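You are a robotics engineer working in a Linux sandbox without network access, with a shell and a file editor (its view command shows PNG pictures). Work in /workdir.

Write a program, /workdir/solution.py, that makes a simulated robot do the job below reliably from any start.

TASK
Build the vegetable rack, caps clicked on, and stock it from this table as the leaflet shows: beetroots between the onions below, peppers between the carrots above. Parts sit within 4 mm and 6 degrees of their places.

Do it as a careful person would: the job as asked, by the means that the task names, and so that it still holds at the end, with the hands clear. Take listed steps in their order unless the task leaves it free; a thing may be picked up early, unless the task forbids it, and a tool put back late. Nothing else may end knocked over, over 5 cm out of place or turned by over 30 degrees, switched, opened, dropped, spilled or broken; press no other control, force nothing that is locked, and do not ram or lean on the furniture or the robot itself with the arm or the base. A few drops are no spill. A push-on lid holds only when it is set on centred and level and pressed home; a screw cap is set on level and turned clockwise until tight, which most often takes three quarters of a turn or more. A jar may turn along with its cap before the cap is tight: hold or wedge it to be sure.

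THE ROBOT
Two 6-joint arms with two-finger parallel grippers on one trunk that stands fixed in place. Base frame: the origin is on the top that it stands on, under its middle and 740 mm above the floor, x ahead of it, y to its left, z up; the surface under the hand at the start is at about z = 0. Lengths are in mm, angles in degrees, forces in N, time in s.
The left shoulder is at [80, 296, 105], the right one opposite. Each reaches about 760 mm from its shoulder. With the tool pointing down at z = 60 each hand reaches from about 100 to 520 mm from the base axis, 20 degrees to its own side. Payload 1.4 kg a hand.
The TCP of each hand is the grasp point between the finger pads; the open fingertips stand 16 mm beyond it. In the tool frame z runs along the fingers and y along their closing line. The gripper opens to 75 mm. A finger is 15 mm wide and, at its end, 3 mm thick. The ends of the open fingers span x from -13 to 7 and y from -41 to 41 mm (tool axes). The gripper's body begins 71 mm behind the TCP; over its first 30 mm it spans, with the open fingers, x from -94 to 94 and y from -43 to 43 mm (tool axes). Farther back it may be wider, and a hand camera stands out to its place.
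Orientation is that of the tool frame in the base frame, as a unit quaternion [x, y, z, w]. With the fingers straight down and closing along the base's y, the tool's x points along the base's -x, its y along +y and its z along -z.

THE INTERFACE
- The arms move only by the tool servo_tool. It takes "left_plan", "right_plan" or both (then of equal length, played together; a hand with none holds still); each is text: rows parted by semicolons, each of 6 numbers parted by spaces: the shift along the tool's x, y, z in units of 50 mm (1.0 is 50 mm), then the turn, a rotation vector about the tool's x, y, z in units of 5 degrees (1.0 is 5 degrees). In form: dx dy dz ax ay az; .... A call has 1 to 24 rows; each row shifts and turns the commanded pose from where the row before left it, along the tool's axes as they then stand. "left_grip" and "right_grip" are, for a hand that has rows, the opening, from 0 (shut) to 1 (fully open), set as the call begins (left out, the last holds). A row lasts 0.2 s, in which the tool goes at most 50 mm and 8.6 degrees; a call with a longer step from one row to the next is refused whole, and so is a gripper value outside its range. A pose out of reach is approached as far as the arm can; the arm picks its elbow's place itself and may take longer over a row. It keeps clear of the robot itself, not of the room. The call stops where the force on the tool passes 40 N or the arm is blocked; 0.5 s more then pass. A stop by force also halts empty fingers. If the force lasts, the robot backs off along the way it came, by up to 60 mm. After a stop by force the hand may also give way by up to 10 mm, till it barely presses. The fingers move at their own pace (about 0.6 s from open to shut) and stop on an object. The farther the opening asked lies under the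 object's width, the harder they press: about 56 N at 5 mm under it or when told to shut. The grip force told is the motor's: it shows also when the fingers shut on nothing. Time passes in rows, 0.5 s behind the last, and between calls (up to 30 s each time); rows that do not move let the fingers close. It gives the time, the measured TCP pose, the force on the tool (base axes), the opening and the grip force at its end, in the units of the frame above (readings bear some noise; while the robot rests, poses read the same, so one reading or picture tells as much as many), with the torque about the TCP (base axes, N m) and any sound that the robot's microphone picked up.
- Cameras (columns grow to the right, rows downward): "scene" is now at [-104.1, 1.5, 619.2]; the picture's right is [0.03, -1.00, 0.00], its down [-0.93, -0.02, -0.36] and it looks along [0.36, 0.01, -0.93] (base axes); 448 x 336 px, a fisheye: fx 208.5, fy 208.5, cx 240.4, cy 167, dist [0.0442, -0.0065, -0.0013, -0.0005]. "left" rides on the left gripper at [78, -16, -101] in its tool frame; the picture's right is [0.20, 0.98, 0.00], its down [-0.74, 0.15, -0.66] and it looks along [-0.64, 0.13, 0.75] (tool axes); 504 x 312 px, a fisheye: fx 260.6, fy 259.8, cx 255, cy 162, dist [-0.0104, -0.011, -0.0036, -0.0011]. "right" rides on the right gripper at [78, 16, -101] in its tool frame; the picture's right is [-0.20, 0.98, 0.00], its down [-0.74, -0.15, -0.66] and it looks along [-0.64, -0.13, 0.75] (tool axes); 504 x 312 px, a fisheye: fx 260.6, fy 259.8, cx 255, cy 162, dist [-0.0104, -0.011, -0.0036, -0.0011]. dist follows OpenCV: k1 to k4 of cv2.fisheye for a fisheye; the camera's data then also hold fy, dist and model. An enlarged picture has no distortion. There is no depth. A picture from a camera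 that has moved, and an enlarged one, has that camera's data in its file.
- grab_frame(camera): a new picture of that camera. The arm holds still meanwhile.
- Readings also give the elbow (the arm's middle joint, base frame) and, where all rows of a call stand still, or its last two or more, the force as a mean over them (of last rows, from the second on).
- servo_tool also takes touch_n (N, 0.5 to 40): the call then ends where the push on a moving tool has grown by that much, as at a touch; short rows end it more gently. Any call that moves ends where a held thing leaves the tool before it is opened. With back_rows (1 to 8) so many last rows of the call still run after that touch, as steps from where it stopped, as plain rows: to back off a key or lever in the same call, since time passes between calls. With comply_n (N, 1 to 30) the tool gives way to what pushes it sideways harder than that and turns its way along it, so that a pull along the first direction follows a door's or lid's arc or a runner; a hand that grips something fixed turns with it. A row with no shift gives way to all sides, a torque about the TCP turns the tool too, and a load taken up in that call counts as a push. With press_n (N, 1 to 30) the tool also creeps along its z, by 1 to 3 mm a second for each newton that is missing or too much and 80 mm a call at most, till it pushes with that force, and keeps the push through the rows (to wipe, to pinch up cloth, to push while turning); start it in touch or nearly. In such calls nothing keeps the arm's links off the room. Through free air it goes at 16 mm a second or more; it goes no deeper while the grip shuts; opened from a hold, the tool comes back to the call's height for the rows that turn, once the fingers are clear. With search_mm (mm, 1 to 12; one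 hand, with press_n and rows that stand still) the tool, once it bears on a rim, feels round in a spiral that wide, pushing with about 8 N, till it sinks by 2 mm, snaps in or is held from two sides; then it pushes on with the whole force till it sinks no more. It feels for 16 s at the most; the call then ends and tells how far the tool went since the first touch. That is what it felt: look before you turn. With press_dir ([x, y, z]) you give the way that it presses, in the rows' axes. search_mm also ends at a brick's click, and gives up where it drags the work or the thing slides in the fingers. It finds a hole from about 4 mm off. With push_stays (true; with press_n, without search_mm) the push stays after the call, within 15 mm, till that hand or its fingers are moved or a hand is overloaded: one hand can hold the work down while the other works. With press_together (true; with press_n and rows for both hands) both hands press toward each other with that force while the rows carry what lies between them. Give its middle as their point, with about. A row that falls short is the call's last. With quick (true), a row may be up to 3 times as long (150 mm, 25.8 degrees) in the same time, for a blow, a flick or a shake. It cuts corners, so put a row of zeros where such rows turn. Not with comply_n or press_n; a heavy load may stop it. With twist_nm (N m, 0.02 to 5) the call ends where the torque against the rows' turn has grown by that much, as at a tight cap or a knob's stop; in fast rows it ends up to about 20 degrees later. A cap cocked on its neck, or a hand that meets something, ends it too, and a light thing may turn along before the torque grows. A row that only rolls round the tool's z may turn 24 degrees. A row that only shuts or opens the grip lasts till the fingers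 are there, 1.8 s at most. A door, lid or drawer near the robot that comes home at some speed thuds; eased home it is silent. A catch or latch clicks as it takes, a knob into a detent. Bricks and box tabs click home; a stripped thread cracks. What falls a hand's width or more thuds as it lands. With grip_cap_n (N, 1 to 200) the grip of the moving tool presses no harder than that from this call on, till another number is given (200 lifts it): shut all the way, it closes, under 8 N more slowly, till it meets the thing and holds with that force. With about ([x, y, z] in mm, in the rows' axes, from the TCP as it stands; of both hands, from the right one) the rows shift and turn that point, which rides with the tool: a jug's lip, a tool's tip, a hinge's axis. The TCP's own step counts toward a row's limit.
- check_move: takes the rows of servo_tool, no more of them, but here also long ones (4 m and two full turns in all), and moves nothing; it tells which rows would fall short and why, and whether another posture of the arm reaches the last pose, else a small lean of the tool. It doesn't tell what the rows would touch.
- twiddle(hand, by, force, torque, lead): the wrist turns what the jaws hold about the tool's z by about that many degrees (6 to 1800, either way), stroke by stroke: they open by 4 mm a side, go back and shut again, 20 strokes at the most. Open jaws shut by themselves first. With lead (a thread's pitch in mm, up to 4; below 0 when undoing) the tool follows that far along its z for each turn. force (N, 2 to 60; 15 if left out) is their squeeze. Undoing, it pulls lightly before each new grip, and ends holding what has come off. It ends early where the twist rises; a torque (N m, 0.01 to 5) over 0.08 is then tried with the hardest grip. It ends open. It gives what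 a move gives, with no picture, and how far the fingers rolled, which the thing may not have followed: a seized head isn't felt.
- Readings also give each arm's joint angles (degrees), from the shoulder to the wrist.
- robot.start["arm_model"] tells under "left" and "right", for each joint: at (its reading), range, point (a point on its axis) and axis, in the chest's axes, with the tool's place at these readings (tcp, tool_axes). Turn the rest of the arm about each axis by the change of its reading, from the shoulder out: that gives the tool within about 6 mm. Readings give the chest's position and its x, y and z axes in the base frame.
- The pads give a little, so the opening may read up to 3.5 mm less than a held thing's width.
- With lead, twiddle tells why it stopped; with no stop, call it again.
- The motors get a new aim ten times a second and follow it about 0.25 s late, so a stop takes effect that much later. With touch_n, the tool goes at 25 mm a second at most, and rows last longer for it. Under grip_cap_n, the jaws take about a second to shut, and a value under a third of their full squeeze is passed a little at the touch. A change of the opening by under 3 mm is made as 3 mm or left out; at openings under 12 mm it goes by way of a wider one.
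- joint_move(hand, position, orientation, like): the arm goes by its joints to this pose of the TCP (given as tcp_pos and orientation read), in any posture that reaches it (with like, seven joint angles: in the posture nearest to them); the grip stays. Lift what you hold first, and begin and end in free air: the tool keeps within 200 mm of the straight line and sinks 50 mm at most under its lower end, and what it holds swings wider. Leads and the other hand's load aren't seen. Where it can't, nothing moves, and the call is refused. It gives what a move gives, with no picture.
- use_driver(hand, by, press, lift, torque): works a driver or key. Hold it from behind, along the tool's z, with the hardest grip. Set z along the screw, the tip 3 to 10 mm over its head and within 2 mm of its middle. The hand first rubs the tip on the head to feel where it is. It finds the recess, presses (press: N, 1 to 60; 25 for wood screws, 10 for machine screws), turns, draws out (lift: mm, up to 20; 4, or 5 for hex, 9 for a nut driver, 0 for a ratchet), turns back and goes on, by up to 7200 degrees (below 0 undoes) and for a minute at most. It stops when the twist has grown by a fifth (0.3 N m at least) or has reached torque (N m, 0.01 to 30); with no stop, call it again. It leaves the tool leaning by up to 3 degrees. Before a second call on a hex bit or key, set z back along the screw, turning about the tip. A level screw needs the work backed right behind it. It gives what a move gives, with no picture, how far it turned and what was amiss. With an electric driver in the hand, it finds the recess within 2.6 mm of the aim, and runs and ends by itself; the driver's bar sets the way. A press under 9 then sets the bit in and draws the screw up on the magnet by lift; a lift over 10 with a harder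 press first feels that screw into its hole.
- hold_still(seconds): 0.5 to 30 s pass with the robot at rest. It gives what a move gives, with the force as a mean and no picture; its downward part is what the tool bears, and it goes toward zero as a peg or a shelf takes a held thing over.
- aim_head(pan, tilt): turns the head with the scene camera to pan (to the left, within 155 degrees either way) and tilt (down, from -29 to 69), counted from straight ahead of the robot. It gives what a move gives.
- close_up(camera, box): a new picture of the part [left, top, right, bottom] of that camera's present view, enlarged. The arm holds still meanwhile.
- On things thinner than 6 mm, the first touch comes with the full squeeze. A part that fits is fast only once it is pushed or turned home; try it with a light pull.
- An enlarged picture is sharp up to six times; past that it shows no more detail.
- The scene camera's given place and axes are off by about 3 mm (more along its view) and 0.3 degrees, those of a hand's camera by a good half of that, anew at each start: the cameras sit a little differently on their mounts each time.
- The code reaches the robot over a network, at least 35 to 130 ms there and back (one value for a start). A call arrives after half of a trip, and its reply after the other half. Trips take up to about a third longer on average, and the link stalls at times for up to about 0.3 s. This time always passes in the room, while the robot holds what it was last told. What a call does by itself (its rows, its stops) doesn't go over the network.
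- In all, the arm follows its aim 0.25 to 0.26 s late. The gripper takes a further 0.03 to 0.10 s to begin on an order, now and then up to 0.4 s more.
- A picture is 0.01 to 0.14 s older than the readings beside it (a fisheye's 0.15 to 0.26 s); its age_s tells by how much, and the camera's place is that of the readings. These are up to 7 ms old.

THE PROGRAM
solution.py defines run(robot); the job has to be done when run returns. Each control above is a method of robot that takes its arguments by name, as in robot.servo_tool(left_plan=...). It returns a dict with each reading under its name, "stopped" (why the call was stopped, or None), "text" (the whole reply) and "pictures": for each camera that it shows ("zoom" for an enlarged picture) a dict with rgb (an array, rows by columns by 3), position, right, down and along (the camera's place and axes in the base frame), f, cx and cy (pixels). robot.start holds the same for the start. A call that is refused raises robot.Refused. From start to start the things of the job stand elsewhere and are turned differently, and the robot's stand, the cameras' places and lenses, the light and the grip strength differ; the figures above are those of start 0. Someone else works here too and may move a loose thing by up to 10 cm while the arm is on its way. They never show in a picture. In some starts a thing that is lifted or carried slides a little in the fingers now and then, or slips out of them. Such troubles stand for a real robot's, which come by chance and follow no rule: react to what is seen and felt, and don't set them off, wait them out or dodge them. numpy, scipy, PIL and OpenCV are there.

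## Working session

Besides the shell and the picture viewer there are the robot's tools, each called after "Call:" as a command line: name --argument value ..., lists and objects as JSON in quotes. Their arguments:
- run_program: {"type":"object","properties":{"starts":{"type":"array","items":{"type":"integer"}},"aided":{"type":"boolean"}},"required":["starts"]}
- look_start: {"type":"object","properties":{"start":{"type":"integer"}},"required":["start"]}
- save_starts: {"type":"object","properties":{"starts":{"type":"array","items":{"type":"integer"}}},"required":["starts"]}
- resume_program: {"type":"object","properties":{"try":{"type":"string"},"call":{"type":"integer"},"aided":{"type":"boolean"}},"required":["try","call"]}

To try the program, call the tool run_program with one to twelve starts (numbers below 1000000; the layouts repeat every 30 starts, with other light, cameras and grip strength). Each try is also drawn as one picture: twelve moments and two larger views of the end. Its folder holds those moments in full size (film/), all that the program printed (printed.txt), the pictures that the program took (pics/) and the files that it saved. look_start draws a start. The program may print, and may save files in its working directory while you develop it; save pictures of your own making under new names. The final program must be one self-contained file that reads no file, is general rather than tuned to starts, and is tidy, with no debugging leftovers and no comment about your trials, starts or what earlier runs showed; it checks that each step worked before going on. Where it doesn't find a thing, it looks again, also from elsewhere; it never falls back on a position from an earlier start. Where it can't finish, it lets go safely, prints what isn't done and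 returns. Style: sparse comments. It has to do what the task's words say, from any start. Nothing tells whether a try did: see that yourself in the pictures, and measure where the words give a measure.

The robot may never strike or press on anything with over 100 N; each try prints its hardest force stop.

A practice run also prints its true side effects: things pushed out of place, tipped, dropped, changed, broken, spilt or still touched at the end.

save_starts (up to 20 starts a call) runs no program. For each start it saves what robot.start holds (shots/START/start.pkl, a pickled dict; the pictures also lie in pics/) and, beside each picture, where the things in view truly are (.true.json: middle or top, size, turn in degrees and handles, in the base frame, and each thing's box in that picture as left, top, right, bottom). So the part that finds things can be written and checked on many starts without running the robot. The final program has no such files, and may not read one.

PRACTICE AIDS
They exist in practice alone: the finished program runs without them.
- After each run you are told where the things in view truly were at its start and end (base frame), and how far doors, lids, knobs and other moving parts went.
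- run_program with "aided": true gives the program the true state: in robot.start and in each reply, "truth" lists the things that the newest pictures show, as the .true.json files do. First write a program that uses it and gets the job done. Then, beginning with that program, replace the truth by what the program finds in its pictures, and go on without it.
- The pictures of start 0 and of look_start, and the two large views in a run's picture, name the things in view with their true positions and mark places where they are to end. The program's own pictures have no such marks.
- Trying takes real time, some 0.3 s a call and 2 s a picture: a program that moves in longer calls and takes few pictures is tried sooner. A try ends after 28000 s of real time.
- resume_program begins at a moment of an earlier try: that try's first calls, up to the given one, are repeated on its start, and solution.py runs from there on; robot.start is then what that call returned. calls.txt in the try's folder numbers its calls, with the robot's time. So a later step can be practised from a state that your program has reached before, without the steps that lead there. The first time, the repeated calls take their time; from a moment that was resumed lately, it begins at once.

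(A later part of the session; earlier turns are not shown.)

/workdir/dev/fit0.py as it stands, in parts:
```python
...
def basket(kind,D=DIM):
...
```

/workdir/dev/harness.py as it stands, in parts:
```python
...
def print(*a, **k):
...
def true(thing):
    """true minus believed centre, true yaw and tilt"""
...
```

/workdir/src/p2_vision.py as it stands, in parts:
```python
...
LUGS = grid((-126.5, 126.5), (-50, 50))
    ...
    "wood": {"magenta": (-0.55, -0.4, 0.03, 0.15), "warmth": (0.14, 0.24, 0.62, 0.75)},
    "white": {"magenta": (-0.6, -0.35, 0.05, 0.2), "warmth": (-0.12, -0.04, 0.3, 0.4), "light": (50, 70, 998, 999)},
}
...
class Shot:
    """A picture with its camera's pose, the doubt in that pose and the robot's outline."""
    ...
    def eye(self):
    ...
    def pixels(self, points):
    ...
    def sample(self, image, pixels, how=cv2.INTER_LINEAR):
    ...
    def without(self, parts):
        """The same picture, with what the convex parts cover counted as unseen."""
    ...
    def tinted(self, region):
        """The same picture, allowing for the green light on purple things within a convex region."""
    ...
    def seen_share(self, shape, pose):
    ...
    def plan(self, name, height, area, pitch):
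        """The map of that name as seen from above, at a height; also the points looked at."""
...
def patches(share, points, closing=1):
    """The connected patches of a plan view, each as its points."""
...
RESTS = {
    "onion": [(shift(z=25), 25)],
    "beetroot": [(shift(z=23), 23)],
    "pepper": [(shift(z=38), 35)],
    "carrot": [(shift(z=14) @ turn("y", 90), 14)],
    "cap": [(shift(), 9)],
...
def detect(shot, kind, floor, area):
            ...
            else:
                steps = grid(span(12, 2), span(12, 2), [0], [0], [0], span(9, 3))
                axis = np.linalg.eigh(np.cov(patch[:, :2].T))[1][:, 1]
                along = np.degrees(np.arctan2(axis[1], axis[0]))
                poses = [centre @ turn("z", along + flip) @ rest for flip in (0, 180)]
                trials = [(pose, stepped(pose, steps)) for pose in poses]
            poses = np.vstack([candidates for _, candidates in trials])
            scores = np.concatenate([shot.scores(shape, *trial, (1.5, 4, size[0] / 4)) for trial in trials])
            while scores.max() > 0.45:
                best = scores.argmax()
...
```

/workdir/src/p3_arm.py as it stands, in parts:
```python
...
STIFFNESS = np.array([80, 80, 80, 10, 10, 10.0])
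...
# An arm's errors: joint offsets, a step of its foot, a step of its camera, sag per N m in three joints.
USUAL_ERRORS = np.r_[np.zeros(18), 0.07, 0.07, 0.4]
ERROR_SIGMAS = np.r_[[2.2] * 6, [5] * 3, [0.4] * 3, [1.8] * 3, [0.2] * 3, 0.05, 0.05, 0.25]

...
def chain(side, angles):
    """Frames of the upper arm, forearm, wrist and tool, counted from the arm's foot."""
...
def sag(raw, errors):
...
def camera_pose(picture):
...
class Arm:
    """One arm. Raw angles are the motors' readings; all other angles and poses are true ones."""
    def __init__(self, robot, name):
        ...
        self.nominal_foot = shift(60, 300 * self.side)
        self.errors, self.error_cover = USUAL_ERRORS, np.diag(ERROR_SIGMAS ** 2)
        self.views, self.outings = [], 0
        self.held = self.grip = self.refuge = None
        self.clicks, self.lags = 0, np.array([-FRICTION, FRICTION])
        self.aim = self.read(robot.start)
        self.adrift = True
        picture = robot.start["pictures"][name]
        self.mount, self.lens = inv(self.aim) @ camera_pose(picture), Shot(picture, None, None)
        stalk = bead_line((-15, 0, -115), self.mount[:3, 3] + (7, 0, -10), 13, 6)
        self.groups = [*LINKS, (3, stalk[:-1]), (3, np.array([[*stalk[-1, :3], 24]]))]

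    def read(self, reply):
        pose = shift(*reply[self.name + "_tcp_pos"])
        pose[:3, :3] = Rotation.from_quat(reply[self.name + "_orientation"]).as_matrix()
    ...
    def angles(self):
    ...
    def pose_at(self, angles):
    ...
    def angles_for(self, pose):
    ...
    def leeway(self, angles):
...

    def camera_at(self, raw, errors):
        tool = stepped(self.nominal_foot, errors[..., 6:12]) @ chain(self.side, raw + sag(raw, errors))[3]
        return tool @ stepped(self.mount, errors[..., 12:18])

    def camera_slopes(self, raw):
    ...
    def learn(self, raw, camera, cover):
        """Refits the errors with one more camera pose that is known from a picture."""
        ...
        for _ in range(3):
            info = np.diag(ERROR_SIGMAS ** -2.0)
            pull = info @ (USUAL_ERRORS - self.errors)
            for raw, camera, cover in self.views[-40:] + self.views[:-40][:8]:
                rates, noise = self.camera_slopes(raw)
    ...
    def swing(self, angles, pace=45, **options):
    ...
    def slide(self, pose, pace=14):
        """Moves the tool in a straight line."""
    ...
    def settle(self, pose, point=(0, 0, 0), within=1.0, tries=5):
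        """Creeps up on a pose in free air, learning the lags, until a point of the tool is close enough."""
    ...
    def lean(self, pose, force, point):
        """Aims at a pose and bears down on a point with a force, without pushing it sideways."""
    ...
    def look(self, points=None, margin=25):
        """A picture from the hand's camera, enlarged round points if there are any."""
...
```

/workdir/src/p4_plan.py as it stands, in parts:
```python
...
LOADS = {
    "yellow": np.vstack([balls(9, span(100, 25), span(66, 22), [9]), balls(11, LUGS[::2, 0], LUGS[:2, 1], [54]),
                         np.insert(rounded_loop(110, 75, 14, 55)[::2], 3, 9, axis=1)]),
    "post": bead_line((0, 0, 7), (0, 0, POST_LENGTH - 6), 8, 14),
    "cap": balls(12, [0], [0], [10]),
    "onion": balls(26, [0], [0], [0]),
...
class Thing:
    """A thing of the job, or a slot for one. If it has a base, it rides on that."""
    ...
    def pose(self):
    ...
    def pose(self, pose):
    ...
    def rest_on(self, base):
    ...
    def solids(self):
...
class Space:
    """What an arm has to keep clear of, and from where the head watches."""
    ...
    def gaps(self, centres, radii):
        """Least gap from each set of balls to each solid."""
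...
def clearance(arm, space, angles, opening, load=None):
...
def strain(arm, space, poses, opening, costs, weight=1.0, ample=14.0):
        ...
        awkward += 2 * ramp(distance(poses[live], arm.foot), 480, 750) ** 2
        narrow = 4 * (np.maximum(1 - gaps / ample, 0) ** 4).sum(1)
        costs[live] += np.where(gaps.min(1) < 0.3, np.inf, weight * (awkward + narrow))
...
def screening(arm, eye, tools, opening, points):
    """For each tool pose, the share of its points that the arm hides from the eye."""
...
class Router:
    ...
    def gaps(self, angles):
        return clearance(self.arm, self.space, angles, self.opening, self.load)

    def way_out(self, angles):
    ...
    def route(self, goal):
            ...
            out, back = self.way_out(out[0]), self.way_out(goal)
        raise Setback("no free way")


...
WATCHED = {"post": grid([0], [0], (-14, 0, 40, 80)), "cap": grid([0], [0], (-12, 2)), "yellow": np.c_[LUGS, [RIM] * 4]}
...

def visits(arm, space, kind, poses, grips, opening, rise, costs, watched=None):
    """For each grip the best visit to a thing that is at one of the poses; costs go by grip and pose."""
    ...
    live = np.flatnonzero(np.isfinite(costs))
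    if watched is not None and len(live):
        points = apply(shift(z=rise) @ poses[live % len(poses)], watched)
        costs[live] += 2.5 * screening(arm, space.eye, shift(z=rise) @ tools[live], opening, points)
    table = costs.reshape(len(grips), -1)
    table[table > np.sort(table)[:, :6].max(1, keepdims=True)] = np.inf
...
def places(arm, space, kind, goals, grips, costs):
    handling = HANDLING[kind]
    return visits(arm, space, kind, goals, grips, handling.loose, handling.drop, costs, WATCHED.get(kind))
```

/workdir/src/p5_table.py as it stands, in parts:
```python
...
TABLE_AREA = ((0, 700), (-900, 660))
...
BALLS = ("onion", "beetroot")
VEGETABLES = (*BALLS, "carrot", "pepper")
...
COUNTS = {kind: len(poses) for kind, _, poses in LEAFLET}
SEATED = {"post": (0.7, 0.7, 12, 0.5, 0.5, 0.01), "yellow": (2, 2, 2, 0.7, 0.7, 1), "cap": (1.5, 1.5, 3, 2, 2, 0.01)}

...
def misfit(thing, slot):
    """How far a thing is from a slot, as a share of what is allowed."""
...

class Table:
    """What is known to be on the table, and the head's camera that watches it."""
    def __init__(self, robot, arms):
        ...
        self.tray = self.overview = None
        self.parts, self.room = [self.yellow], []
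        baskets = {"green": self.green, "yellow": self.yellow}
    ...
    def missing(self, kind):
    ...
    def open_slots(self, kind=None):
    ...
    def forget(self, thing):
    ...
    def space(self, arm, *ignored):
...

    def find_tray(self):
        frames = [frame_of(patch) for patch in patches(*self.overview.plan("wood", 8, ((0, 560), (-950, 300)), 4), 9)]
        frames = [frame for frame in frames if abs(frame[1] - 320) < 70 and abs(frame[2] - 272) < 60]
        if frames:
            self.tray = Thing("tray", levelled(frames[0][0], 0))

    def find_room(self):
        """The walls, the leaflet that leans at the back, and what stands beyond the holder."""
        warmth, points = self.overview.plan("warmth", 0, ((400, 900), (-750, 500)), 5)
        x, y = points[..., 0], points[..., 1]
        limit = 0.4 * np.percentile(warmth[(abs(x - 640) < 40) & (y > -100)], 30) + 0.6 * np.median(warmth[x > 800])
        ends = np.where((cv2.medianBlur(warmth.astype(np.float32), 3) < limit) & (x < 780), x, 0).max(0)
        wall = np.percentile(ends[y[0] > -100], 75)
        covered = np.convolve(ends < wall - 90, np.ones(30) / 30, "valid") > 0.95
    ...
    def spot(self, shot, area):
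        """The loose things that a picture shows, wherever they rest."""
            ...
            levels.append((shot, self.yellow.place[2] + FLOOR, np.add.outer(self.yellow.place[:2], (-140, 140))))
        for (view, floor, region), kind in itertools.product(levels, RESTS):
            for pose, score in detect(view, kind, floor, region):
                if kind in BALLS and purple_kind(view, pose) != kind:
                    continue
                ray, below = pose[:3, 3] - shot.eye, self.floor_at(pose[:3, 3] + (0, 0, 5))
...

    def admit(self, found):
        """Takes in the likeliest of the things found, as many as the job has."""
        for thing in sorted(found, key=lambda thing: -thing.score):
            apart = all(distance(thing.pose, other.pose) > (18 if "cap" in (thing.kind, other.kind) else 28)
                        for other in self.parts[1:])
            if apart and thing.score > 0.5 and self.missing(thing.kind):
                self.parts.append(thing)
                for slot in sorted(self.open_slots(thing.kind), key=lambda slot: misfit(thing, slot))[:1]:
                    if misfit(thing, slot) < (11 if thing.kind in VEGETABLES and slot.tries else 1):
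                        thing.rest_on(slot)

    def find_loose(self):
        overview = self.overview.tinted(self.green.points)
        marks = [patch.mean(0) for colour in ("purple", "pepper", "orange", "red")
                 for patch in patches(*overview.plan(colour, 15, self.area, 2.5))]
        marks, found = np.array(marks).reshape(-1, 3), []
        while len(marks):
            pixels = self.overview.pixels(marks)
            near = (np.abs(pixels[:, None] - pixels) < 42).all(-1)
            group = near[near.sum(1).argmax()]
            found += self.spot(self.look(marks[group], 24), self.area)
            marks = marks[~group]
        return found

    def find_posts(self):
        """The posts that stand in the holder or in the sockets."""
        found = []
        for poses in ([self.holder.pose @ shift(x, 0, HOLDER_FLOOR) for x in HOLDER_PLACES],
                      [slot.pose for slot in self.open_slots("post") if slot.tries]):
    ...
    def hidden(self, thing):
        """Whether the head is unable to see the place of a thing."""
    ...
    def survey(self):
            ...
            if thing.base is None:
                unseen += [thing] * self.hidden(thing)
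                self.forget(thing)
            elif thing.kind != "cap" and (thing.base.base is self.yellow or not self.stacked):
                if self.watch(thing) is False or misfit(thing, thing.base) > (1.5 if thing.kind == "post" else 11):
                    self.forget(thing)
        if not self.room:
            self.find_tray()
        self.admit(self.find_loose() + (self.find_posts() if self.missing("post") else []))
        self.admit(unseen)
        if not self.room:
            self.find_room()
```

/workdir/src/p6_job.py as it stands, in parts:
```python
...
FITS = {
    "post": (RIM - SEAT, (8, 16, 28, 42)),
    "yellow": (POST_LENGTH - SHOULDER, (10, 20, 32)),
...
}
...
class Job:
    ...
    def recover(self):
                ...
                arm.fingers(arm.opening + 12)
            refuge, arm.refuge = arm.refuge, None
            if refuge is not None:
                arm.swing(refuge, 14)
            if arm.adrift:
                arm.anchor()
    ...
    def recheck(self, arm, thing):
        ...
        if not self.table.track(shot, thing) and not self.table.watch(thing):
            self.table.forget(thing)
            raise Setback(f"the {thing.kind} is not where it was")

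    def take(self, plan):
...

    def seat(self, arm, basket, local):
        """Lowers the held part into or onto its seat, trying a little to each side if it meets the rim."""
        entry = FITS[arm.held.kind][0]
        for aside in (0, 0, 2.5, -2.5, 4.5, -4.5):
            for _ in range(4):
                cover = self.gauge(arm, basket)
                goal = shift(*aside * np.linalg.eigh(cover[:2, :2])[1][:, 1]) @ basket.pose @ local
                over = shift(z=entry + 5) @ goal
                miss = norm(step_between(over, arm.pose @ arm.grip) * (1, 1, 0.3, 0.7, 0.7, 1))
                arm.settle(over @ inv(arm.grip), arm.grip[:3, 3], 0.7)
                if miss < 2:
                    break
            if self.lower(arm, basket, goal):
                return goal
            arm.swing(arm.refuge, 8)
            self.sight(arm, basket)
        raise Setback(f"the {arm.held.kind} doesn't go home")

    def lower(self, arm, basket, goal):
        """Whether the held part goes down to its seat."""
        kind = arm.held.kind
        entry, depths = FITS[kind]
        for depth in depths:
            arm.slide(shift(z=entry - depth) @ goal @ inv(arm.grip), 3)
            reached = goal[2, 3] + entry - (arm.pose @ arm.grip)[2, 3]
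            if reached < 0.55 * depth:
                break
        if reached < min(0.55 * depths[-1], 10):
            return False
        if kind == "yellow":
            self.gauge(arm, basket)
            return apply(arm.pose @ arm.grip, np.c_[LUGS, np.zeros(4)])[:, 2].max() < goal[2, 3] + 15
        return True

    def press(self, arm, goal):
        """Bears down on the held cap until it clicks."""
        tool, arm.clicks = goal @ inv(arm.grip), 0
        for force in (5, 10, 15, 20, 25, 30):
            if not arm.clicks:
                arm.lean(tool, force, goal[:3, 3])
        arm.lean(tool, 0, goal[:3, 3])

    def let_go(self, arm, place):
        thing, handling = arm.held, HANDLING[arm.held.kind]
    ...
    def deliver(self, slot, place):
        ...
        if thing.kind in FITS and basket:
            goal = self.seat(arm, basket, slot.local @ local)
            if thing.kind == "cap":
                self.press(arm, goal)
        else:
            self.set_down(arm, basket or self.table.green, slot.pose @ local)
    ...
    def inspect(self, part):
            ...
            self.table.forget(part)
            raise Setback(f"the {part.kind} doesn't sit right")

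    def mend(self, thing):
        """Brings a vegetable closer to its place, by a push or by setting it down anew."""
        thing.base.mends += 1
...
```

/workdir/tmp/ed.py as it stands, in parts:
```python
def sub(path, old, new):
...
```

```bash
cd /workdir && python3 - <<'E'
exec(open('tmp/ed.py').read())
sub(A,'''USUAL_ERRORS = np.r_[np.zeros(18), 0.07, 0.07, 0.4]
ERROR_SIGMAS = np.r_[[2.2] * 6, [5] * 3, [0.4] * 3, [1.8] * 3, [0.2] * 3, 0.05, 0.05, 0.25]''','''USUAL_ERRORS = np.r_[np.zeros(10), -0.6, np.zeros(7), 0.06, 0.07, 0.4]
ERROR_SIGMAS = np.r_[[0.9] * 3, [3.2] * 3, [3.5] * 3, [0.4] * 3, [1.8] * 3, [0.2] * 3, 0.04, 0.03, 0.22]''')
sub(A,'''        self.errors, self.error_cover = USUAL_ERRORS, np.diag(ERROR_SIGMAS ** 2)
        self.views, self.outings = [], 0
''','''        self.views, self.outings, self.sore = [], 0, []
''')
sub(A,'''        self.adrift = True
        picture =''','''        self.adrift = True
        # The fingertips are read nearly right as they start, so the errors must offset each other there.
        gain = np.eye(len(ERROR_SIGMAS))
        gain[6:9] -= slopes(lambda errors: self.tool_at(self.raw, errors), USUAL_ERRORS)[:3]
        gain[6:9, 6:9] = np.eye(3)
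        self.errors, self.error_cover = gain @ USUAL_ERRORS, gain * ERROR_SIGMAS ** 2 @ gain.T
        self.usual, self.prior = self.errors, inv(self.error_cover)
        picture =''')
sub(A,'''    def camera_at(self, raw, errors):
        tool = stepped(self.nominal_foot, errors[..., 6:12]) @ chain(self.side, raw + sag(raw, errors))[3]
        return tool @ stepped(self.mount, errors[..., 12:18])
''','''    def pressing(self, angles, force):
        """The aims with which the TCP bears down with a force."""
        heights = self.pose_at(angles[:, None] + np.eye(7, 6))[..., 2, 3]
        return angles + np.degrees(np.degrees(heights[:, 6:] - heights[:, :6]) * force / 1000 / STIFFNESS)

    def tool_at(self, raw, errors):
        return stepped(self.nominal_foot, errors[..., 6:12]) @ chain(self.side, raw + sag(raw, errors))[3]

    def camera_at(self, raw, errors):
        return self.tool_at(raw, errors) @ stepped(self.mount, errors[..., 12:18])
''')
sub(A,'''            info = np.diag(ERROR_SIGMAS ** -2.0)
            pull = info @ (USUAL_ERRORS - self.errors)
''','''            info, pull = self.prior, self.prior @ (self.usual - self.errors)
''')
sub(P,'''        narrow = 4 *''','''        awkward += sum(2.5 * np.exp(-(norm(angles - sore, axis=1) / 18) ** 2) for sore in arm.sore)
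        narrow = 4 *''')
sub(P,'''        raise Setback("no free way")
''','''        self.arm.sore.append(goal)
        raise Setback("no free way")
''')
sub(P,'def visits(arm, space, kind, poses, grips, opening, rise, costs, watched=None):','def visits(arm, space, kind, poses, grips, opening, rise, costs, placing=False):')
sub(P,'''    if watched is not None and len(live):
        points = apply(shift(z=rise) @ poses[live % len(poses)], watched)
        costs[live] += 2.5 * screening(arm, space.eye, shift(z=rise) @ tools[live], opening, points)
''','''    if placing and kind in WATCHED and len(live):
        points = apply(shift(z=rise) @ poses[live % len(poses)], WATCHED[kind])
        costs[live] += 2.5 * screening(arm, space.eye, shift(z=rise) @ tools[live], opening, points)
        if kind == "cap":
            costs[live] += 5 * ramp(arm.leeway(arm.pressing(arm.angles_for(tools[live]), 22)), 2, -8)
''')
sub(P,'costs, WATCHED.get(kind))','costs, placing=True)')
between(J,'    def seat(self','    def let_go','''    def seat(self, arm, basket, local):
        """Lowers the held part into or onto its seat, trying a little to each side if it meets the rim."""
        entry, arm.clicks = FITS[arm.held.kind][0], 0
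        for aside in (0, 0, 2.5, -2.5, 4.5, -4.5):
            for _ in range(4):
                cover = self.gauge(arm, basket)
                goal = shift(*aside * np.linalg.eigh(cover[:2, :2])[1][:, 1]) @ basket.pose @ local
                over = shift(z=entry + 5) @ goal
                miss = norm(step_between(over, arm.pose @ arm.grip) * (1, 1, 0.3, 0.7, 0.7, 1))
                arm.settle(over @ inv(arm.grip), arm.grip[:3, 3], 0.7)
                if miss < 2:
                    break
            try:
                if self.lower(arm, basket, goal):
                    return
            except Setback:
                # A part that is well engaged would pull the rack along if it were lifted.
                if arm.clicks or (arm.pose @ arm.grip)[2, 3] < goal[2, 3] + entry - 15:
                    return
                raise
            arm.swing(arm.refuge, 8)
            self.sight(arm, basket)
        raise Setback(f"the {arm.held.kind} doesn't go home")

    def lower(self, arm, basket, goal):
        """Whether the held part goes down to its seat."""
        kind = arm.held.kind
        entry, depths = FITS[kind]
        for depth in depths:
            arm.slide(shift(z=entry - depth) @ goal @ inv(arm.grip), 3)
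            reached = goal[2, 3] + entry - (arm.pose @ arm.grip)[2, 3]
            if reached < 0.55 * depth:
                break
        if reached < min(0.55 * depths[-1], 10):
            return False
        if kind == "yellow":
            self.gauge(arm, basket)
            return apply(arm.pose @ arm.grip, np.c_[LUGS, np.zeros(4)])[:, 2].max() < goal[2, 3] + 15
        return kind == "post" or self.press(arm, goal)

    def press(self, arm, goal):
        """Bears down on the held cap; tells whether it clicked."""
        tool = goal @ inv(arm.grip)
        for force in (6, 12, 16, 20, 25, 30):
            if not arm.clicks:
                arm.lean(tool, force, goal[:3, 3])
        arm.lean(tool, 0, goal[:3, 3])
        return arm.clicks > 0

''')
sub(J,'''            goal = self.seat(arm, basket, slot.local @ local)
            if thing.kind == "cap":
                self.press(arm, goal)
''','''            self.seat(arm, basket, slot.local @ local)
''')
sub(J,'''            raise Setback(f"the {part.kind} doesn't sit right")
''','''            raise Setback(f"the {part.kind} doesn't sit right")
        if part.kind != "yellow":
            part.local = np.eye(4)
''')
sub(J,'''            refuge, arm.refuge = arm.refuge, None
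            if refuge is not None:
''','''            refuge, arm.refuge = arm.refuge, None
            if refuge is not None:
                arm.sore.append(arm.angles)
''')
E
grep -n "gain \* ERROR" src/p3_arm.py; python3 - <<'E'
exec(open('/workdir/tmp/st.py').read())
class R: pass
r=R(); r.start=pickle.load(open('/workdir/shots/23/start.pkl','rb'))
for run in ('021_start23','021_start5','021_start25'):
  C=pickle.load(open(f'/workdir/runs/{run}/cal.pkl','rb'))
  r.start=pickle.load(open('/workdir/shots/%s/start.pkl'%run.split('start')[1],'rb'))
  for nm,(e,c,v) in zip(('left','right'),C):
    a=Arm(r,nm); out=[]
    Q=np.array([x[0] for x in v]); ref=a.tool_at(Q,e)
    for k,x in enumerate(v[:8]):
        out.append(distance(a.tool_at(Q,a.errors),ref).max()); a.learn(*x)
    print(run,nm,np.array(out),a.errors[:12])
E
```

```text
110:        self.errors, self.error_cover = gain @ USUAL_ERRORS, gain * ERROR_SIGMAS ** 2 @ gain.T
021_start23 left [13.8  3.3  2.   2.3  1.3  1.   0.7  0.8] [ 0.   0.1  0.3 -2.1 -0.2 -1.7 -7.7 -0.9  1.2  0.1 -1.  -0. ]
021_start23 right [43.8  2.3  2.1  1.7  1.5  1.3  1.5  1.5] [ 0.8 -0.4 -0.1  7.1  0.1  0.8 29.  -4.9 -4.7  0.4 -0.3  0.2]
021_start5 left [16.1  8.5  2.5  2.1  1.7  1.8  2.   1.9] [ 0.2  0.1 -0.6  3.7  0.1  1.9 13.4  3.9 -4.2  0.3 -0.8 -0. ]
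021_start5 right [27.7  4.7  3.8  3.5  2.9  2.   1.8  0.8] [ -0.5  -0.2  -0.5  -3.9  -0.7  -5.8 -19.5   7.7  -2.   -0.1  -0.9  -0.1]
021_start25 left [3.5 2.8 1.2 1.4 3.3 2.6 1.1 1.1] [ 0.   0.5  0.1 -0.3 -0.4 -0.5  4.9 -0.4  0.6  0.2 -0.9 -0. ]
021_start25 right [13.4  2.9  6.8  6.   4.7  3.   1.8  0.8] [-0.7 -0.6  0.2 -2.5 -2.4  5.4 -7.6 -6.6  2.7  0.1 -0.3 -0.1]
```

```bash
cd /workdir && python3 - <<'E'
exec(open('tmp/ed.py').read())
sub(P,'''        return clearance(self.arm, self.space, angles, self.opening, self.load)
''','''        return clearance(self.arm, self.space, angles, self.opening, self.load) - (0 if self.arm.views else 25)
''')
sub(T,'"post": (0.7, 0.7, 12, 0.5, 0.5, 0.01)','"post": (0.7, 0.7, 3, 0.5, 0.5, 0.01)')
sub(T,'''                    self.forget(thing)
        if not self.room:
            self.find_tray()''','''                    self.forget(thing)
                elif thing.kind == "post":
                    thing.local = np.eye(4)
        if not self.room:
            self.find_tray()''')
E
cat > tmp/tray.py <<'E'
exec(open('/workdir/tmp/st.py').read())
ims=[]
for s in (0,2,4,5,9,18,23,25):
    run=f'021_start{s}'; j=load(run,60); o=overview(run,j,1)
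    xs,ys=np.arange(0,620,3),np.arange(-950,100,3)
    pts=np.stack(np.broadcast_arrays(xs[::-1,None],ys[::-1],8),-1)
    rgb=o.sample(o.rgb,o.pixels(pts)); 
    w=o.sample(o.maps['warmth'],o.pixels(pts)); 
    ims.append(np.hstack([rgb,np.repeat(np.clip(w*400,0,255)[...,None],3,2)]))
im=np.vstack([np.hstack(ims[k:k+2]) for k in range(0,8,2)])
Image.fromarray(im.astype(np.uint8)).save('/workdir/tmp/tray.png')
E
python3 tmp/tray.py
```

```text
(no output)
```

View /workdir/tmp/tray.png

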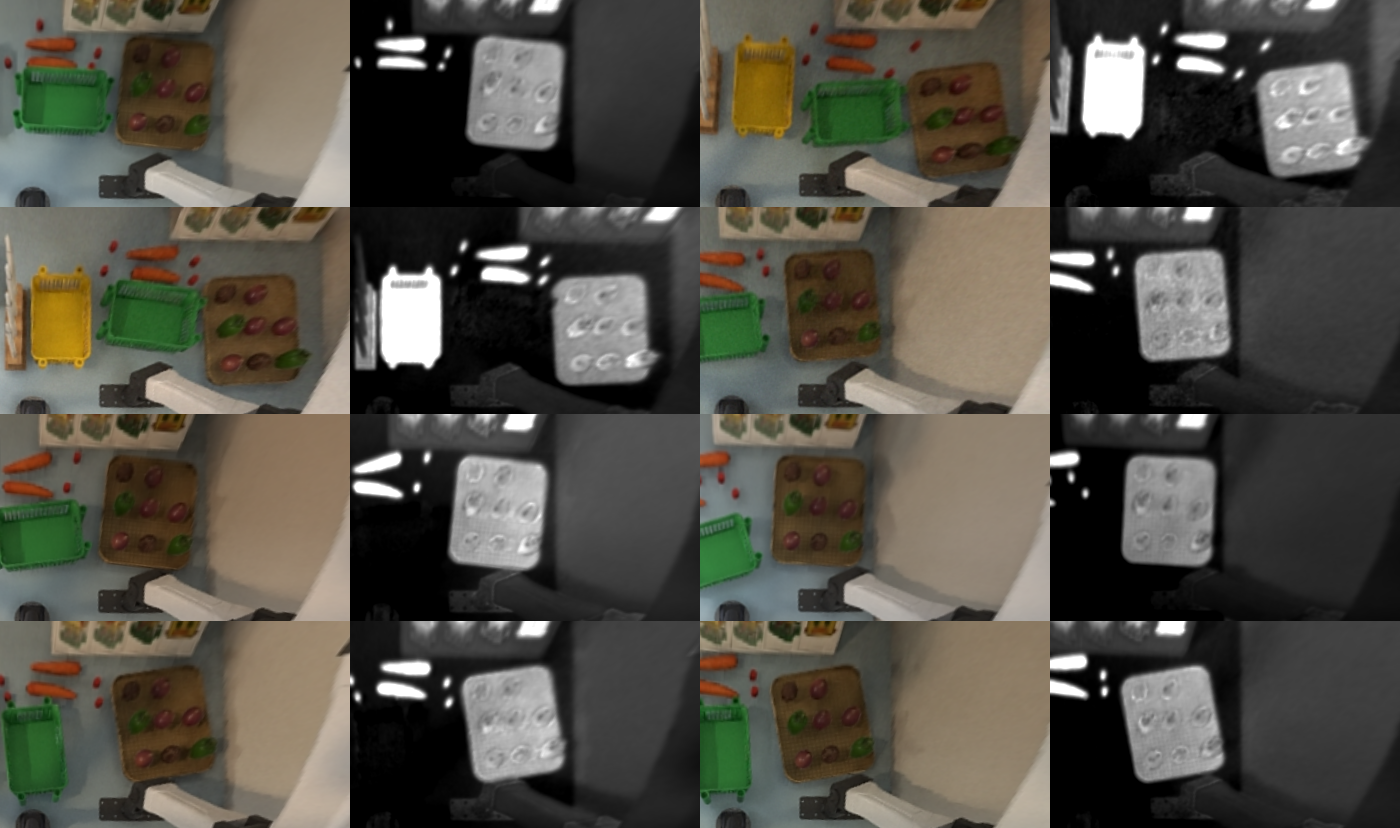

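```bash
cd /workdir && python3 - <<'E'
exec(open('tmp/ed.py').read())
sub(V,'''    "white": {''','''    "wicker": {"warmth": (0.2, 0.36, 0.7, 0.9)},
    "white": {''')
between(T,'    def find_tray(self):','    def find_room','''    def find_tray(self):
        share, points = self.overview.plan("wicker", 10, TABLE_AREA, 4)
        offsets = np.stack(np.broadcast_arrays(span(240, 4)[:, None], span(240, 4), 0), -1)
        best = 0.5
        for angle in np.arange(0, 180, 1.5):
            beyond = (np.abs(apply(turn("z", -angle), offsets)[..., :2]) - (162, 138)).max(-1)
            inner, outer = (beyond < 0) & (beyond > -60), (beyond > 0) & (beyond < 20)
            scores = cv2.filter2D(share, -1, inner / inner.sum() - outer / outer.sum(), borderType=cv2.BORDER_CONSTANT)
            if scores.max() > best:
                best, place = scores.max(), points.reshape(-1, 3)[scores.argmax()]
                self.tray = Thing("tray", shift(*place[:2]) @ turn("z", angle))

''')
E
cat > tmp/tray.py <<'E'
exec(open('/workdir/tmp/st.py').read())
import time
ims=[]
for s in (0,2,4,5,9,18,23,25):
    run=f'021_start{s}'; j=load(run,60); o=overview(run,j,1); old=j.table.tray; j.table.tray=None
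    t=time.time(); j.table.find_tray(); T=j.table.tray
    print(s,short(T.pose),old and short(old.pose),round(time.time()-t,1))
    xs,ys=np.arange(-220,220,1.5),np.arange(-200,200,1.5)
    pts=apply(T.pose,np.stack(np.broadcast_arrays(xs[::-1,None],ys[::-1],12),-1))
    rgb=o.sample(o.rgb,o.pixels(pts))*1.5
    rgb[np.abs(np.abs(xs[::-1])-160)<0.8]=(0,255,255); rgb[:,np.abs(np.abs(ys[::-1])-137)<0.8]=(0,255,255)
    ims.append(np.clip(rgb,0,255))
im=np.vstack([np.hstack(ims[k:k+4]) for k in range(0,8,4)])
Image.fromarray(im.astype(np.uint8)).save('/workdir/tmp/tray.png')
E
python3 tmp/tray.py
```

```text
0 (340.0 -396.0 0.0 h174.0 t0.0) (341.0 -398.5 0.0 h174.3 t0.0) 0.6
2 (260.0 -676.0 0.0 h9.0 t0.0) (263.9 -682.5 0.0 h7.6 t0.0) 0.6
4 (252.0 -652.0 0.0 h1.5 t0.0) (252.0 -652.0 0.0 h180.0 t0.0) 0.6
5 (324.0 -296.0 0.0 h4.5 t0.0) (326.0 -299.4 0.0 h4.9 t0.0) 0.6
9 (320.0 -348.0 0.0 h174.0 t0.0) None 0.6
18 (328.0 -256.0 0.0 h177.0 t0.0) (329.8 -258.2 0.0 h177.0 t0.0) 0.6
23 (312.0 -388.0 0.0 h9.0 t0.0) (315.7 -425.3 0.0 h98.5 t0.0) 0.6
25 (312.0 -268.0 0.0 h9.0 t0.0) (312.2 -269.3 0.0 h9.5 t0.0) 0.5
```

View /workdir/tmp/tray.png

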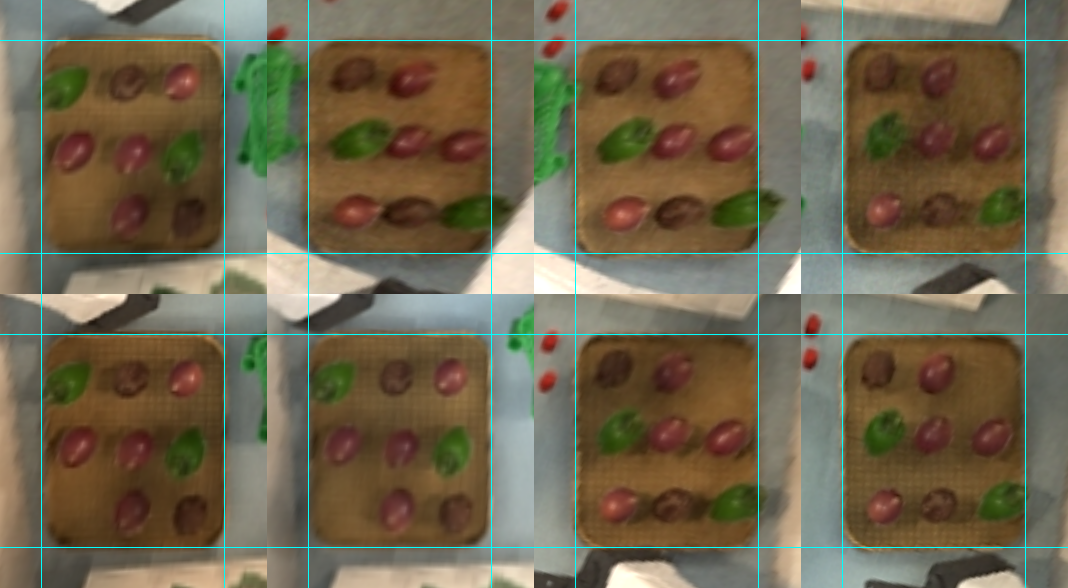

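```bash
cd /workdir && cat > tmp/spot.py <<'E'
exec(open('/workdir/tmp/st.py').read())
import time
NAMES = {'onion': 'red onion', 'beetroot': 'beetroot','pepper': 'green pepper', 'carrot': 'carrot', 'cap': 'post cap'}
def truth(run):
    d={}
    for n,(name,kw,r,aims) in log(run).items(): pass
    s=run.split('start')[1]
    for f in glob.glob(f'/workdir/runs/{run}/pics/0[0-2]*.true.json')+glob.glob(f'/workdir/shots/{int(s)%30}/pics/000_*.true.json'):
        for t in json.load(open(f))['things']: d[(t['name'],tuple(t['centre']))]=t
    return list(d.values())
for run in sys.argv[2:]:
    S=pickle.load(open(f'/workdir/runs/{run}/states.pkl','rb')); n=sorted(S)[1]
    j=load(run,n); o=overview(run,j,1); T=j.table; tr=truth(run); T.find_tray()
    T.parts=T.parts[:1]; found=[]; t0=time.time()
    for f in sorted(glob.glob(f'/workdir/runs/{run}/pics/0[0-2]*_zoom.png')):
        k=int(f.split('/')[-1][:3])
        if k>n+10 : continue
        p=picture(f)
        if abs(p['position'][2]-620)>40: continue
        shot=Shot(p,T.correction@camera_pose(p),T.doubt)
        found+=T.spot(shot,T.area)
    T.admit(found); print(run,'%.0fs'%(time.time()-t0),{k:T.missing(k) for k in RESTS if T.missing(k)})
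    for t in found:
        if t.kind not in sys.argv[1].split(','): continue
        c=[x for x in tr if x['name']==NAMES[t.kind]]; x=min(c,key=lambda x:norm(x['centre'][:2]-t.place[:2])) if c else None
        d=x and x['centre']-t.place
        print('  ','IN ' if t in T.parts else '   ',t.kind,t.place,'%.2f'%t.score,d if x and norm(d)<80 else None, '%.0f'%((x['yaw']-np.degrees(np.arctan2(t.pose[1,2],t.pose[0,2]))+180)%360-180) if t.kind=='carrot' else '')
E
OMP_NUM_THREADS=1 python3 tmp/spot.py carrot,cap 021_start4 021_start18 021_start9 021_start0; ls runs/021_start4/pics | head -40 | tr '\n' ' '
```

```text
021_start4 2s {}
       carrot [ 408.2 -366.8   14. ] 0.94 [ 4.8 -0.2  0. ] -179
       carrot [ 475.3 -356.3   14. ] 0.91 [4.7 4.3 0. ] 178
       cap [ 348.6 -649.9    4. ] 0.56 None 
       cap [ 399.6 -479.5    0. ] 0.88 None 
       cap [ 425.6 -214.7    0. ] 0.88 None 
       cap [ 453.7 -485.5    0. ] 0.89 None 
       cap [ 499.9 -242.7    0. ] 0.89 None 
       cap [ 425.6 -214.7    0. ] 0.92 None 
       cap [ 499.9 -242.7    0. ] 0.94 None 
       carrot [ 408.1 -368.7   14. ] 0.96 [4.9 1.7 0. ] -179
       carrot [ 475.3 -356.4   14. ] 0.91 [4.7 4.4 0. ] 178
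   IN  cap [ 397.5 -479.5    0. ] 0.89 None 
       cap [ 425.6 -214.7    0. ] 0.91 None 
   IN  cap [ 453.7 -485.5    0. ] 0.91 None 
       cap [ 499.9 -242.7    0. ] 0.91 None 
       cap [ 425.6 -214.7    0. ] 0.94 None 
       carrot [ 408.  -367.8   14. ] 0.93 [5.  0.8 0. ] -180
       carrot [ 474.8 -354.9   14. ] 0.90 [5.2 2.9 0. ] 178
       cap [ 397.5 -479.5    0. ] 0.88 None 
       cap [ 453.7 -485.5    0. ] 0.88 None 
   IN  carrot [ 408.  -367.3   14. ] 0.96 [5.  0.3 0. ] -179
   IN  carrot [ 475.3 -356.    14. ] 0.93 [4.7 4.  0. ] 178
   IN  cap [ 425.6 -214.7    0. ] 0.95 None 
       cap [ 453.7 -485.5    0. ] 0.84 None 
   IN  cap [ 499.9 -242.7    0. ] 0.94 None 
021_start18 3s {}
       carrot [352.1 157.4  14. ] 0.89 [-2.1 -5.4  0. ] 179
       carrot [475.2 119.6  14. ] 0.55 [ -1.2 -35.6   0. ] -176
       cap [379.5  -8.    0. ] 0.84 None 
       cap [417.6 104.4   0. ] 0.80 None 
       cap [425.6  34.1   0. ] 0.83 None 
       cap [423.6 152.5   0. ] 0.78 None 
       carrot [357.  195.9  14. ] 0.47 [ -7.  -43.9   0. ] 1
   IN  cap [377.5  -8.    0. ] 0.99 None 
       carrot [351.9 154.8  14. ] 0.93 [-1.9 -2.8  0. ] 179
       cap [379.5  -8.    0. ] 0.85 None 
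   IN  cap [421.6 104.4   0. ] 0.87 None 
   IN  cap [427.6  34.1   0. ] 0.94 None 
   IN  cap [425.6 152.5   0. ] 0.86 None 
   IN  carrot [352.  154.5  14. ] 0.94 [-2.  -2.5  0. ] 179
   IN  carrot [474.8  84.6  14. ] 0.95 [-0.8 -0.6  0. ] -180
       cap [379.5  -8.    0. ] 0.87 None 
       cap [419.6 104.4   0. ] 0.85 None 
       cap [425.6  34.1   0. ] 0.89 None 
       cap [425.6 152.5   0. ] 0.83 None 
021_start9 3s {}
       carrot [386.1  13.5  14. ] 0.96 [-0.1 -4.5  0. ] 179
       carrot [463.9  15.6  14. ] 0.96 [0.1 0.4 0. ] 180
       cap [391.5 126.4   0. ] 0.87 None 
       cap [ 397.5 -102.3    0. ] 0.91 None 
       cap [465.8 130.4   0. ] 0.85 None 
       cap [ 485.8 -132.4    0. ] 0.91 None 
       cap [391.5 126.4   0. ] 0.90 None 
       cap [465.8 130.4   0. ] 0.87 None 
       carrot [386.   13.5  14. ] 0.97 [ 0.  -4.5  0. ] 179
   IN  carrot [463.7  15.8  14. ] 0.99 [0.3 0.2 0. ] 180
       cap [391.5 126.4   0. ] 0.89 None 
   IN  cap [ 395.5 -102.3    0. ] 0.91 None 
       cap [465.8 130.4   0. ] 0.88 None 
   IN  cap [ 487.8 -134.4    0. ] 0.94 None 
       cap [391.5 126.4   0. ] 0.92 None 
       cap [465.8 130.4   0. ] 0.89 None 
       carrot [375.5 -20.9  14. ] 0.49 [10.5 29.9  0. ] -169
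       carrot [469.1 -21.2  14. ] 0.47 [-5.1 37.2  0. ] -14
       cap [ 306.7 -432.6    4. ] 0.45 None 
       cap [ 397.5 -102.3    0. ] 0.91 None 
       cap [ 485.8 -132.4    0. ] 0.91 None 
   IN  carrot [385.9  13.2  14. ] 0.97 [ 0.1 -4.2  0. ] 179
       carrot [463.5  18.3  14. ] 0.98 [ 0.5 -2.3  0. ] 180
       cap [391.5 126.4   0. ] 0.92 None 
   IN  cap [465.8 130.4   0. ] 0.92 None 
       cap [ 306.7 -434.6    4. ] 0.46 None 
   IN  cap [391.5 126.4   0. ] 0.92 None 
       cap [465.8 130.4   0. ] 0.88 None 
021_start0 2s {}
       carrot [419.2 -58.8  14. ] 0.85 [-0.2  0.8  0. ] -179
       carrot [480.1 -52.1  14. ] 0.93 [-1.1  2.1  0. ] 180
       cap [ 411.6 -174.5    0. ] 0.66 None 
       cap [427.6  74.3   0. ] 0.83 None 
       cap [ 457.7 -194.6    0. ] 0.88 None 
       cap [540. -22.   0.] 0.87 None 
       cap [427.6  74.3   0. ] 0.84 None 
   IN  carrot [419.2 -56.8  14. ] 0.87 [-0.2 -1.2  0. ] 178
   IN  carrot [480.2 -51.6  14. ] 0.96 [-1.2  1.6  0. ] 180
   IN  cap [ 411.6 -174.5    0. ] 0.67 None 
       cap [427.6  74.3   0. ] 0.85 None 
   IN  cap [ 457.7 -194.6    0. ] 0.92 None 
       cap [540. -22.   0.] 0.88 None 
       cap [427.6  74.3   0. ] 0.88 None 
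       carrot [419.1 -56.8  14. ] 0.84 [-0.1 -1.2  0. ] 178
       carrot [480.1 -54.2  14. ] 0.91 [-1.1  4.2  0. ] 180
       cap [ 411.6 -174.5    0. ] 0.64 None 
       cap [429.6  74.3   0. ] 0.80 None 
       cap [ 457.7 -194.6    0. ] 0.84 None 
       cap [540. -22.   0.] 0.83 None 
       carrot [425.3 -40.8  14. ] 0.67 [ -6.3 -17.2   0. ] 6
       carrot [480.5 -44.6  14. ] 0.82 [-1.5 -5.4  0. ] -180
   IN  cap [427.6  74.3   0. ] 0.90 None 
   IN  cap [542. -22.   0.] 0.89 None 
       cap [427.6  74.3   0. ] 0.83 None 
       cap [ 459.7 -194.6    0. ] 0.77 None 
       cap [540. -18.   0.] 0.53 None 
000_left.json 000_left.png 000_right.json 000_right.png 000_scene.json 000_scene.png 010_scene.json 010_scene.png 011_zoom.json 011_zoom.png 012_zoom.json 012_zoom.png 013_zoom.json 013_zoom.png 014_zoom.json 014_zoom.png 015_zoom.json 015_zoom.png 016_zoom.json 016_zoom.png 017_zoom.json 017_zoom.png 018_zoom.json 018_zoom.png 019_zoom.json 019_zoom.png 020_zoom.json 020_zoom.png 021_zoom.json 021_zoom.png 025_zoom.json 025_zoom.png 026_right.json 026_right.png 030_zoom.json 030_zoom.png 031_right.json 031_right.png 035_zoom.json 035_zoom.png 
```

```bash
cd /workdir && python3 - <<'E'
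exec(open('tmp/ed.py').read())
sub(V,'''                steps = grid(span(12, 2), span(12, 2), [0], [0], [0], span(9, 3))
''','''                x, y, angle = grid(span(15, 2.5), span(10, 2), span(9, 3)).T
''')
sub(V,'''                poses = [centre @ turn("z", along + flip) @ rest for flip in (0, 180)]
                trials = [(pose, stepped(pose, steps)) for pose in poses]
''','''                frames = [centre @ turn("z", along + flip) @ shift(end) for flip, end in grid((0, 180), span(60, 30))]
                trials = [(frame @ rest, frame @ shift(x, y) @ turn("z", angle) @ rest) for frame in frames]
''')
sub(V,'''            scores = np.concatenate([shot.scores(shape, *trial, (1.5, 4, size[0] / 4)) for trial in trials])
''','''            scores = np.concatenate([shot.scores(shape, pose, candidates, (1.5, 4, size[0] / 4))
                                     * (0.7 + 0.3 * shot.seen_share(shape, pose)) for pose, candidates in trials])
''')
sub(T,'''        for (view, floor, region), kind in itertools.product(levels, RESTS):
            for pose''','''        for (view, floor, region), kind in itertools.product(levels, RESTS):
            if kind == "cap":
                view = view.without([thing.points for thing in found + self.things if thing.kind in BALLS])
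            for pose''')
between(T,'    def admit(self','    def find_posts','''    def admit(self, found):
        """Takes in the likeliest of the things found, as many as the job has."""
        def merit(thing):
            return thing.score - 0.15 * sum(distance(thing.pose, pose) < 15 for pose in self.phantoms)

        for thing in sorted(found, key=merit, reverse=True):
            apart = all(distance(thing.pose, other.pose) > (18 if "cap" in (thing.kind, other.kind) else 28)
                        and (thing.kind != "carrot" or not self.overlap(thing, other)) for other in self.parts[1:])
            if apart and merit(thing) > 0.5 and self.missing(thing.kind):
                self.parts.append(thing)
                for slot in sorted(self.open_slots(thing.kind), key=lambda slot: misfit(thing, slot))[:1]:
                    if misfit(thing, slot) < (11 if thing.kind in VEGETABLES and slot.tries else 1):
                        thing.rest_on(slot)

    def find_loose(self):
        overview = self.overview.tinted(self.green.points)
        marks = [patch for colour in ("purple", "pepper", "orange", "red")
                 for patch in patches(*overview.plan(colour, 15, self.area, 2.5))]
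        found = []
        while marks:
            pixels = overview.pixels(np.array([mark.mean(0) for mark in marks]))
            near = (np.abs(pixels[:, None] - pixels) < 36).all(-1)
            group = near[near.sum(1).argmax()]
            found += self.spot(self.look(np.vstack(list(itertools.compress(marks, group))), 14), self.area)
            marks = list(itertools.compress(marks, ~group))
        return found

''')
sub(T,'''            apart = all(distance(thing.pose, other.pose) > (18 if "cap" in (thing.kind, other.kind) else 28)
                        and (thing.kind != "carrot" or not self.overlap(thing, other)) for other in self.parts[1:])
            if apart and merit(thing) > 0.5 and self.missing(thing.kind):
''','''            apart = all(gap_between(thing, other) > -12 for other in self.parts[1:])
            if apart and merit(thing) > 0.5 and self.missing(thing.kind):
''')
sub(T,'''class Table:''','''def gap_between(thing, other):
    load = LOADS[thing.kind]
    return Space(other.solids()).gaps(apply(thing.pose, load[:, :3])[None], load[:, 3]).min()


class Table:''')
sub(T,'self.parts, self.room = [self.yellow], []','self.parts, self.room, self.phantoms = [self.yellow], [], []')
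sub(T,'''                unseen += [thing] * self.hidden(thing)
''','''                thing.score = 0.5 + 0.7 * (thing.score - 0.5)
                unseen += [thing] * self.hidden(thing)
''')
sub(T,'''        self.admit(self.find_loose() + (self.find_posts() if self.missing("post") else []))
        self.admit(unseen)
''','''        self.admit(self.find_loose() + (self.find_posts() if self.missing("post") else []) + unseen)
''')
sub(J,'''            self.table.forget(thing)
            raise Setback(f"the {thing.kind} is not where it was")''','''            self.table.forget(thing)
            self.table.phantoms.append(thing.pose)
            raise Setback(f"the {thing.kind} is not where it was")''')
E
OMP_NUM_THREADS=1 python3 tmp/spot.py carrot,cap 021_start4 021_start18 021_start9 021_start0 | grep -E 'IN|start|carrot'
```

```text
Traceback (most recent call last):
  File "/workdir/tmp/spot.py", line 22, in <module>
    T.admit(found); print(run,'%.0fs'%(time.time()-t0),{k:T.missing(k) for k in RESTS if T.missing(k)})
    ~~~~~~~^^^^^^^
  File "<string>", line 313, in admit
  File "<string>", line 311, in merit
AttributeError: 'Table' object has no attribute 'phantoms'
```

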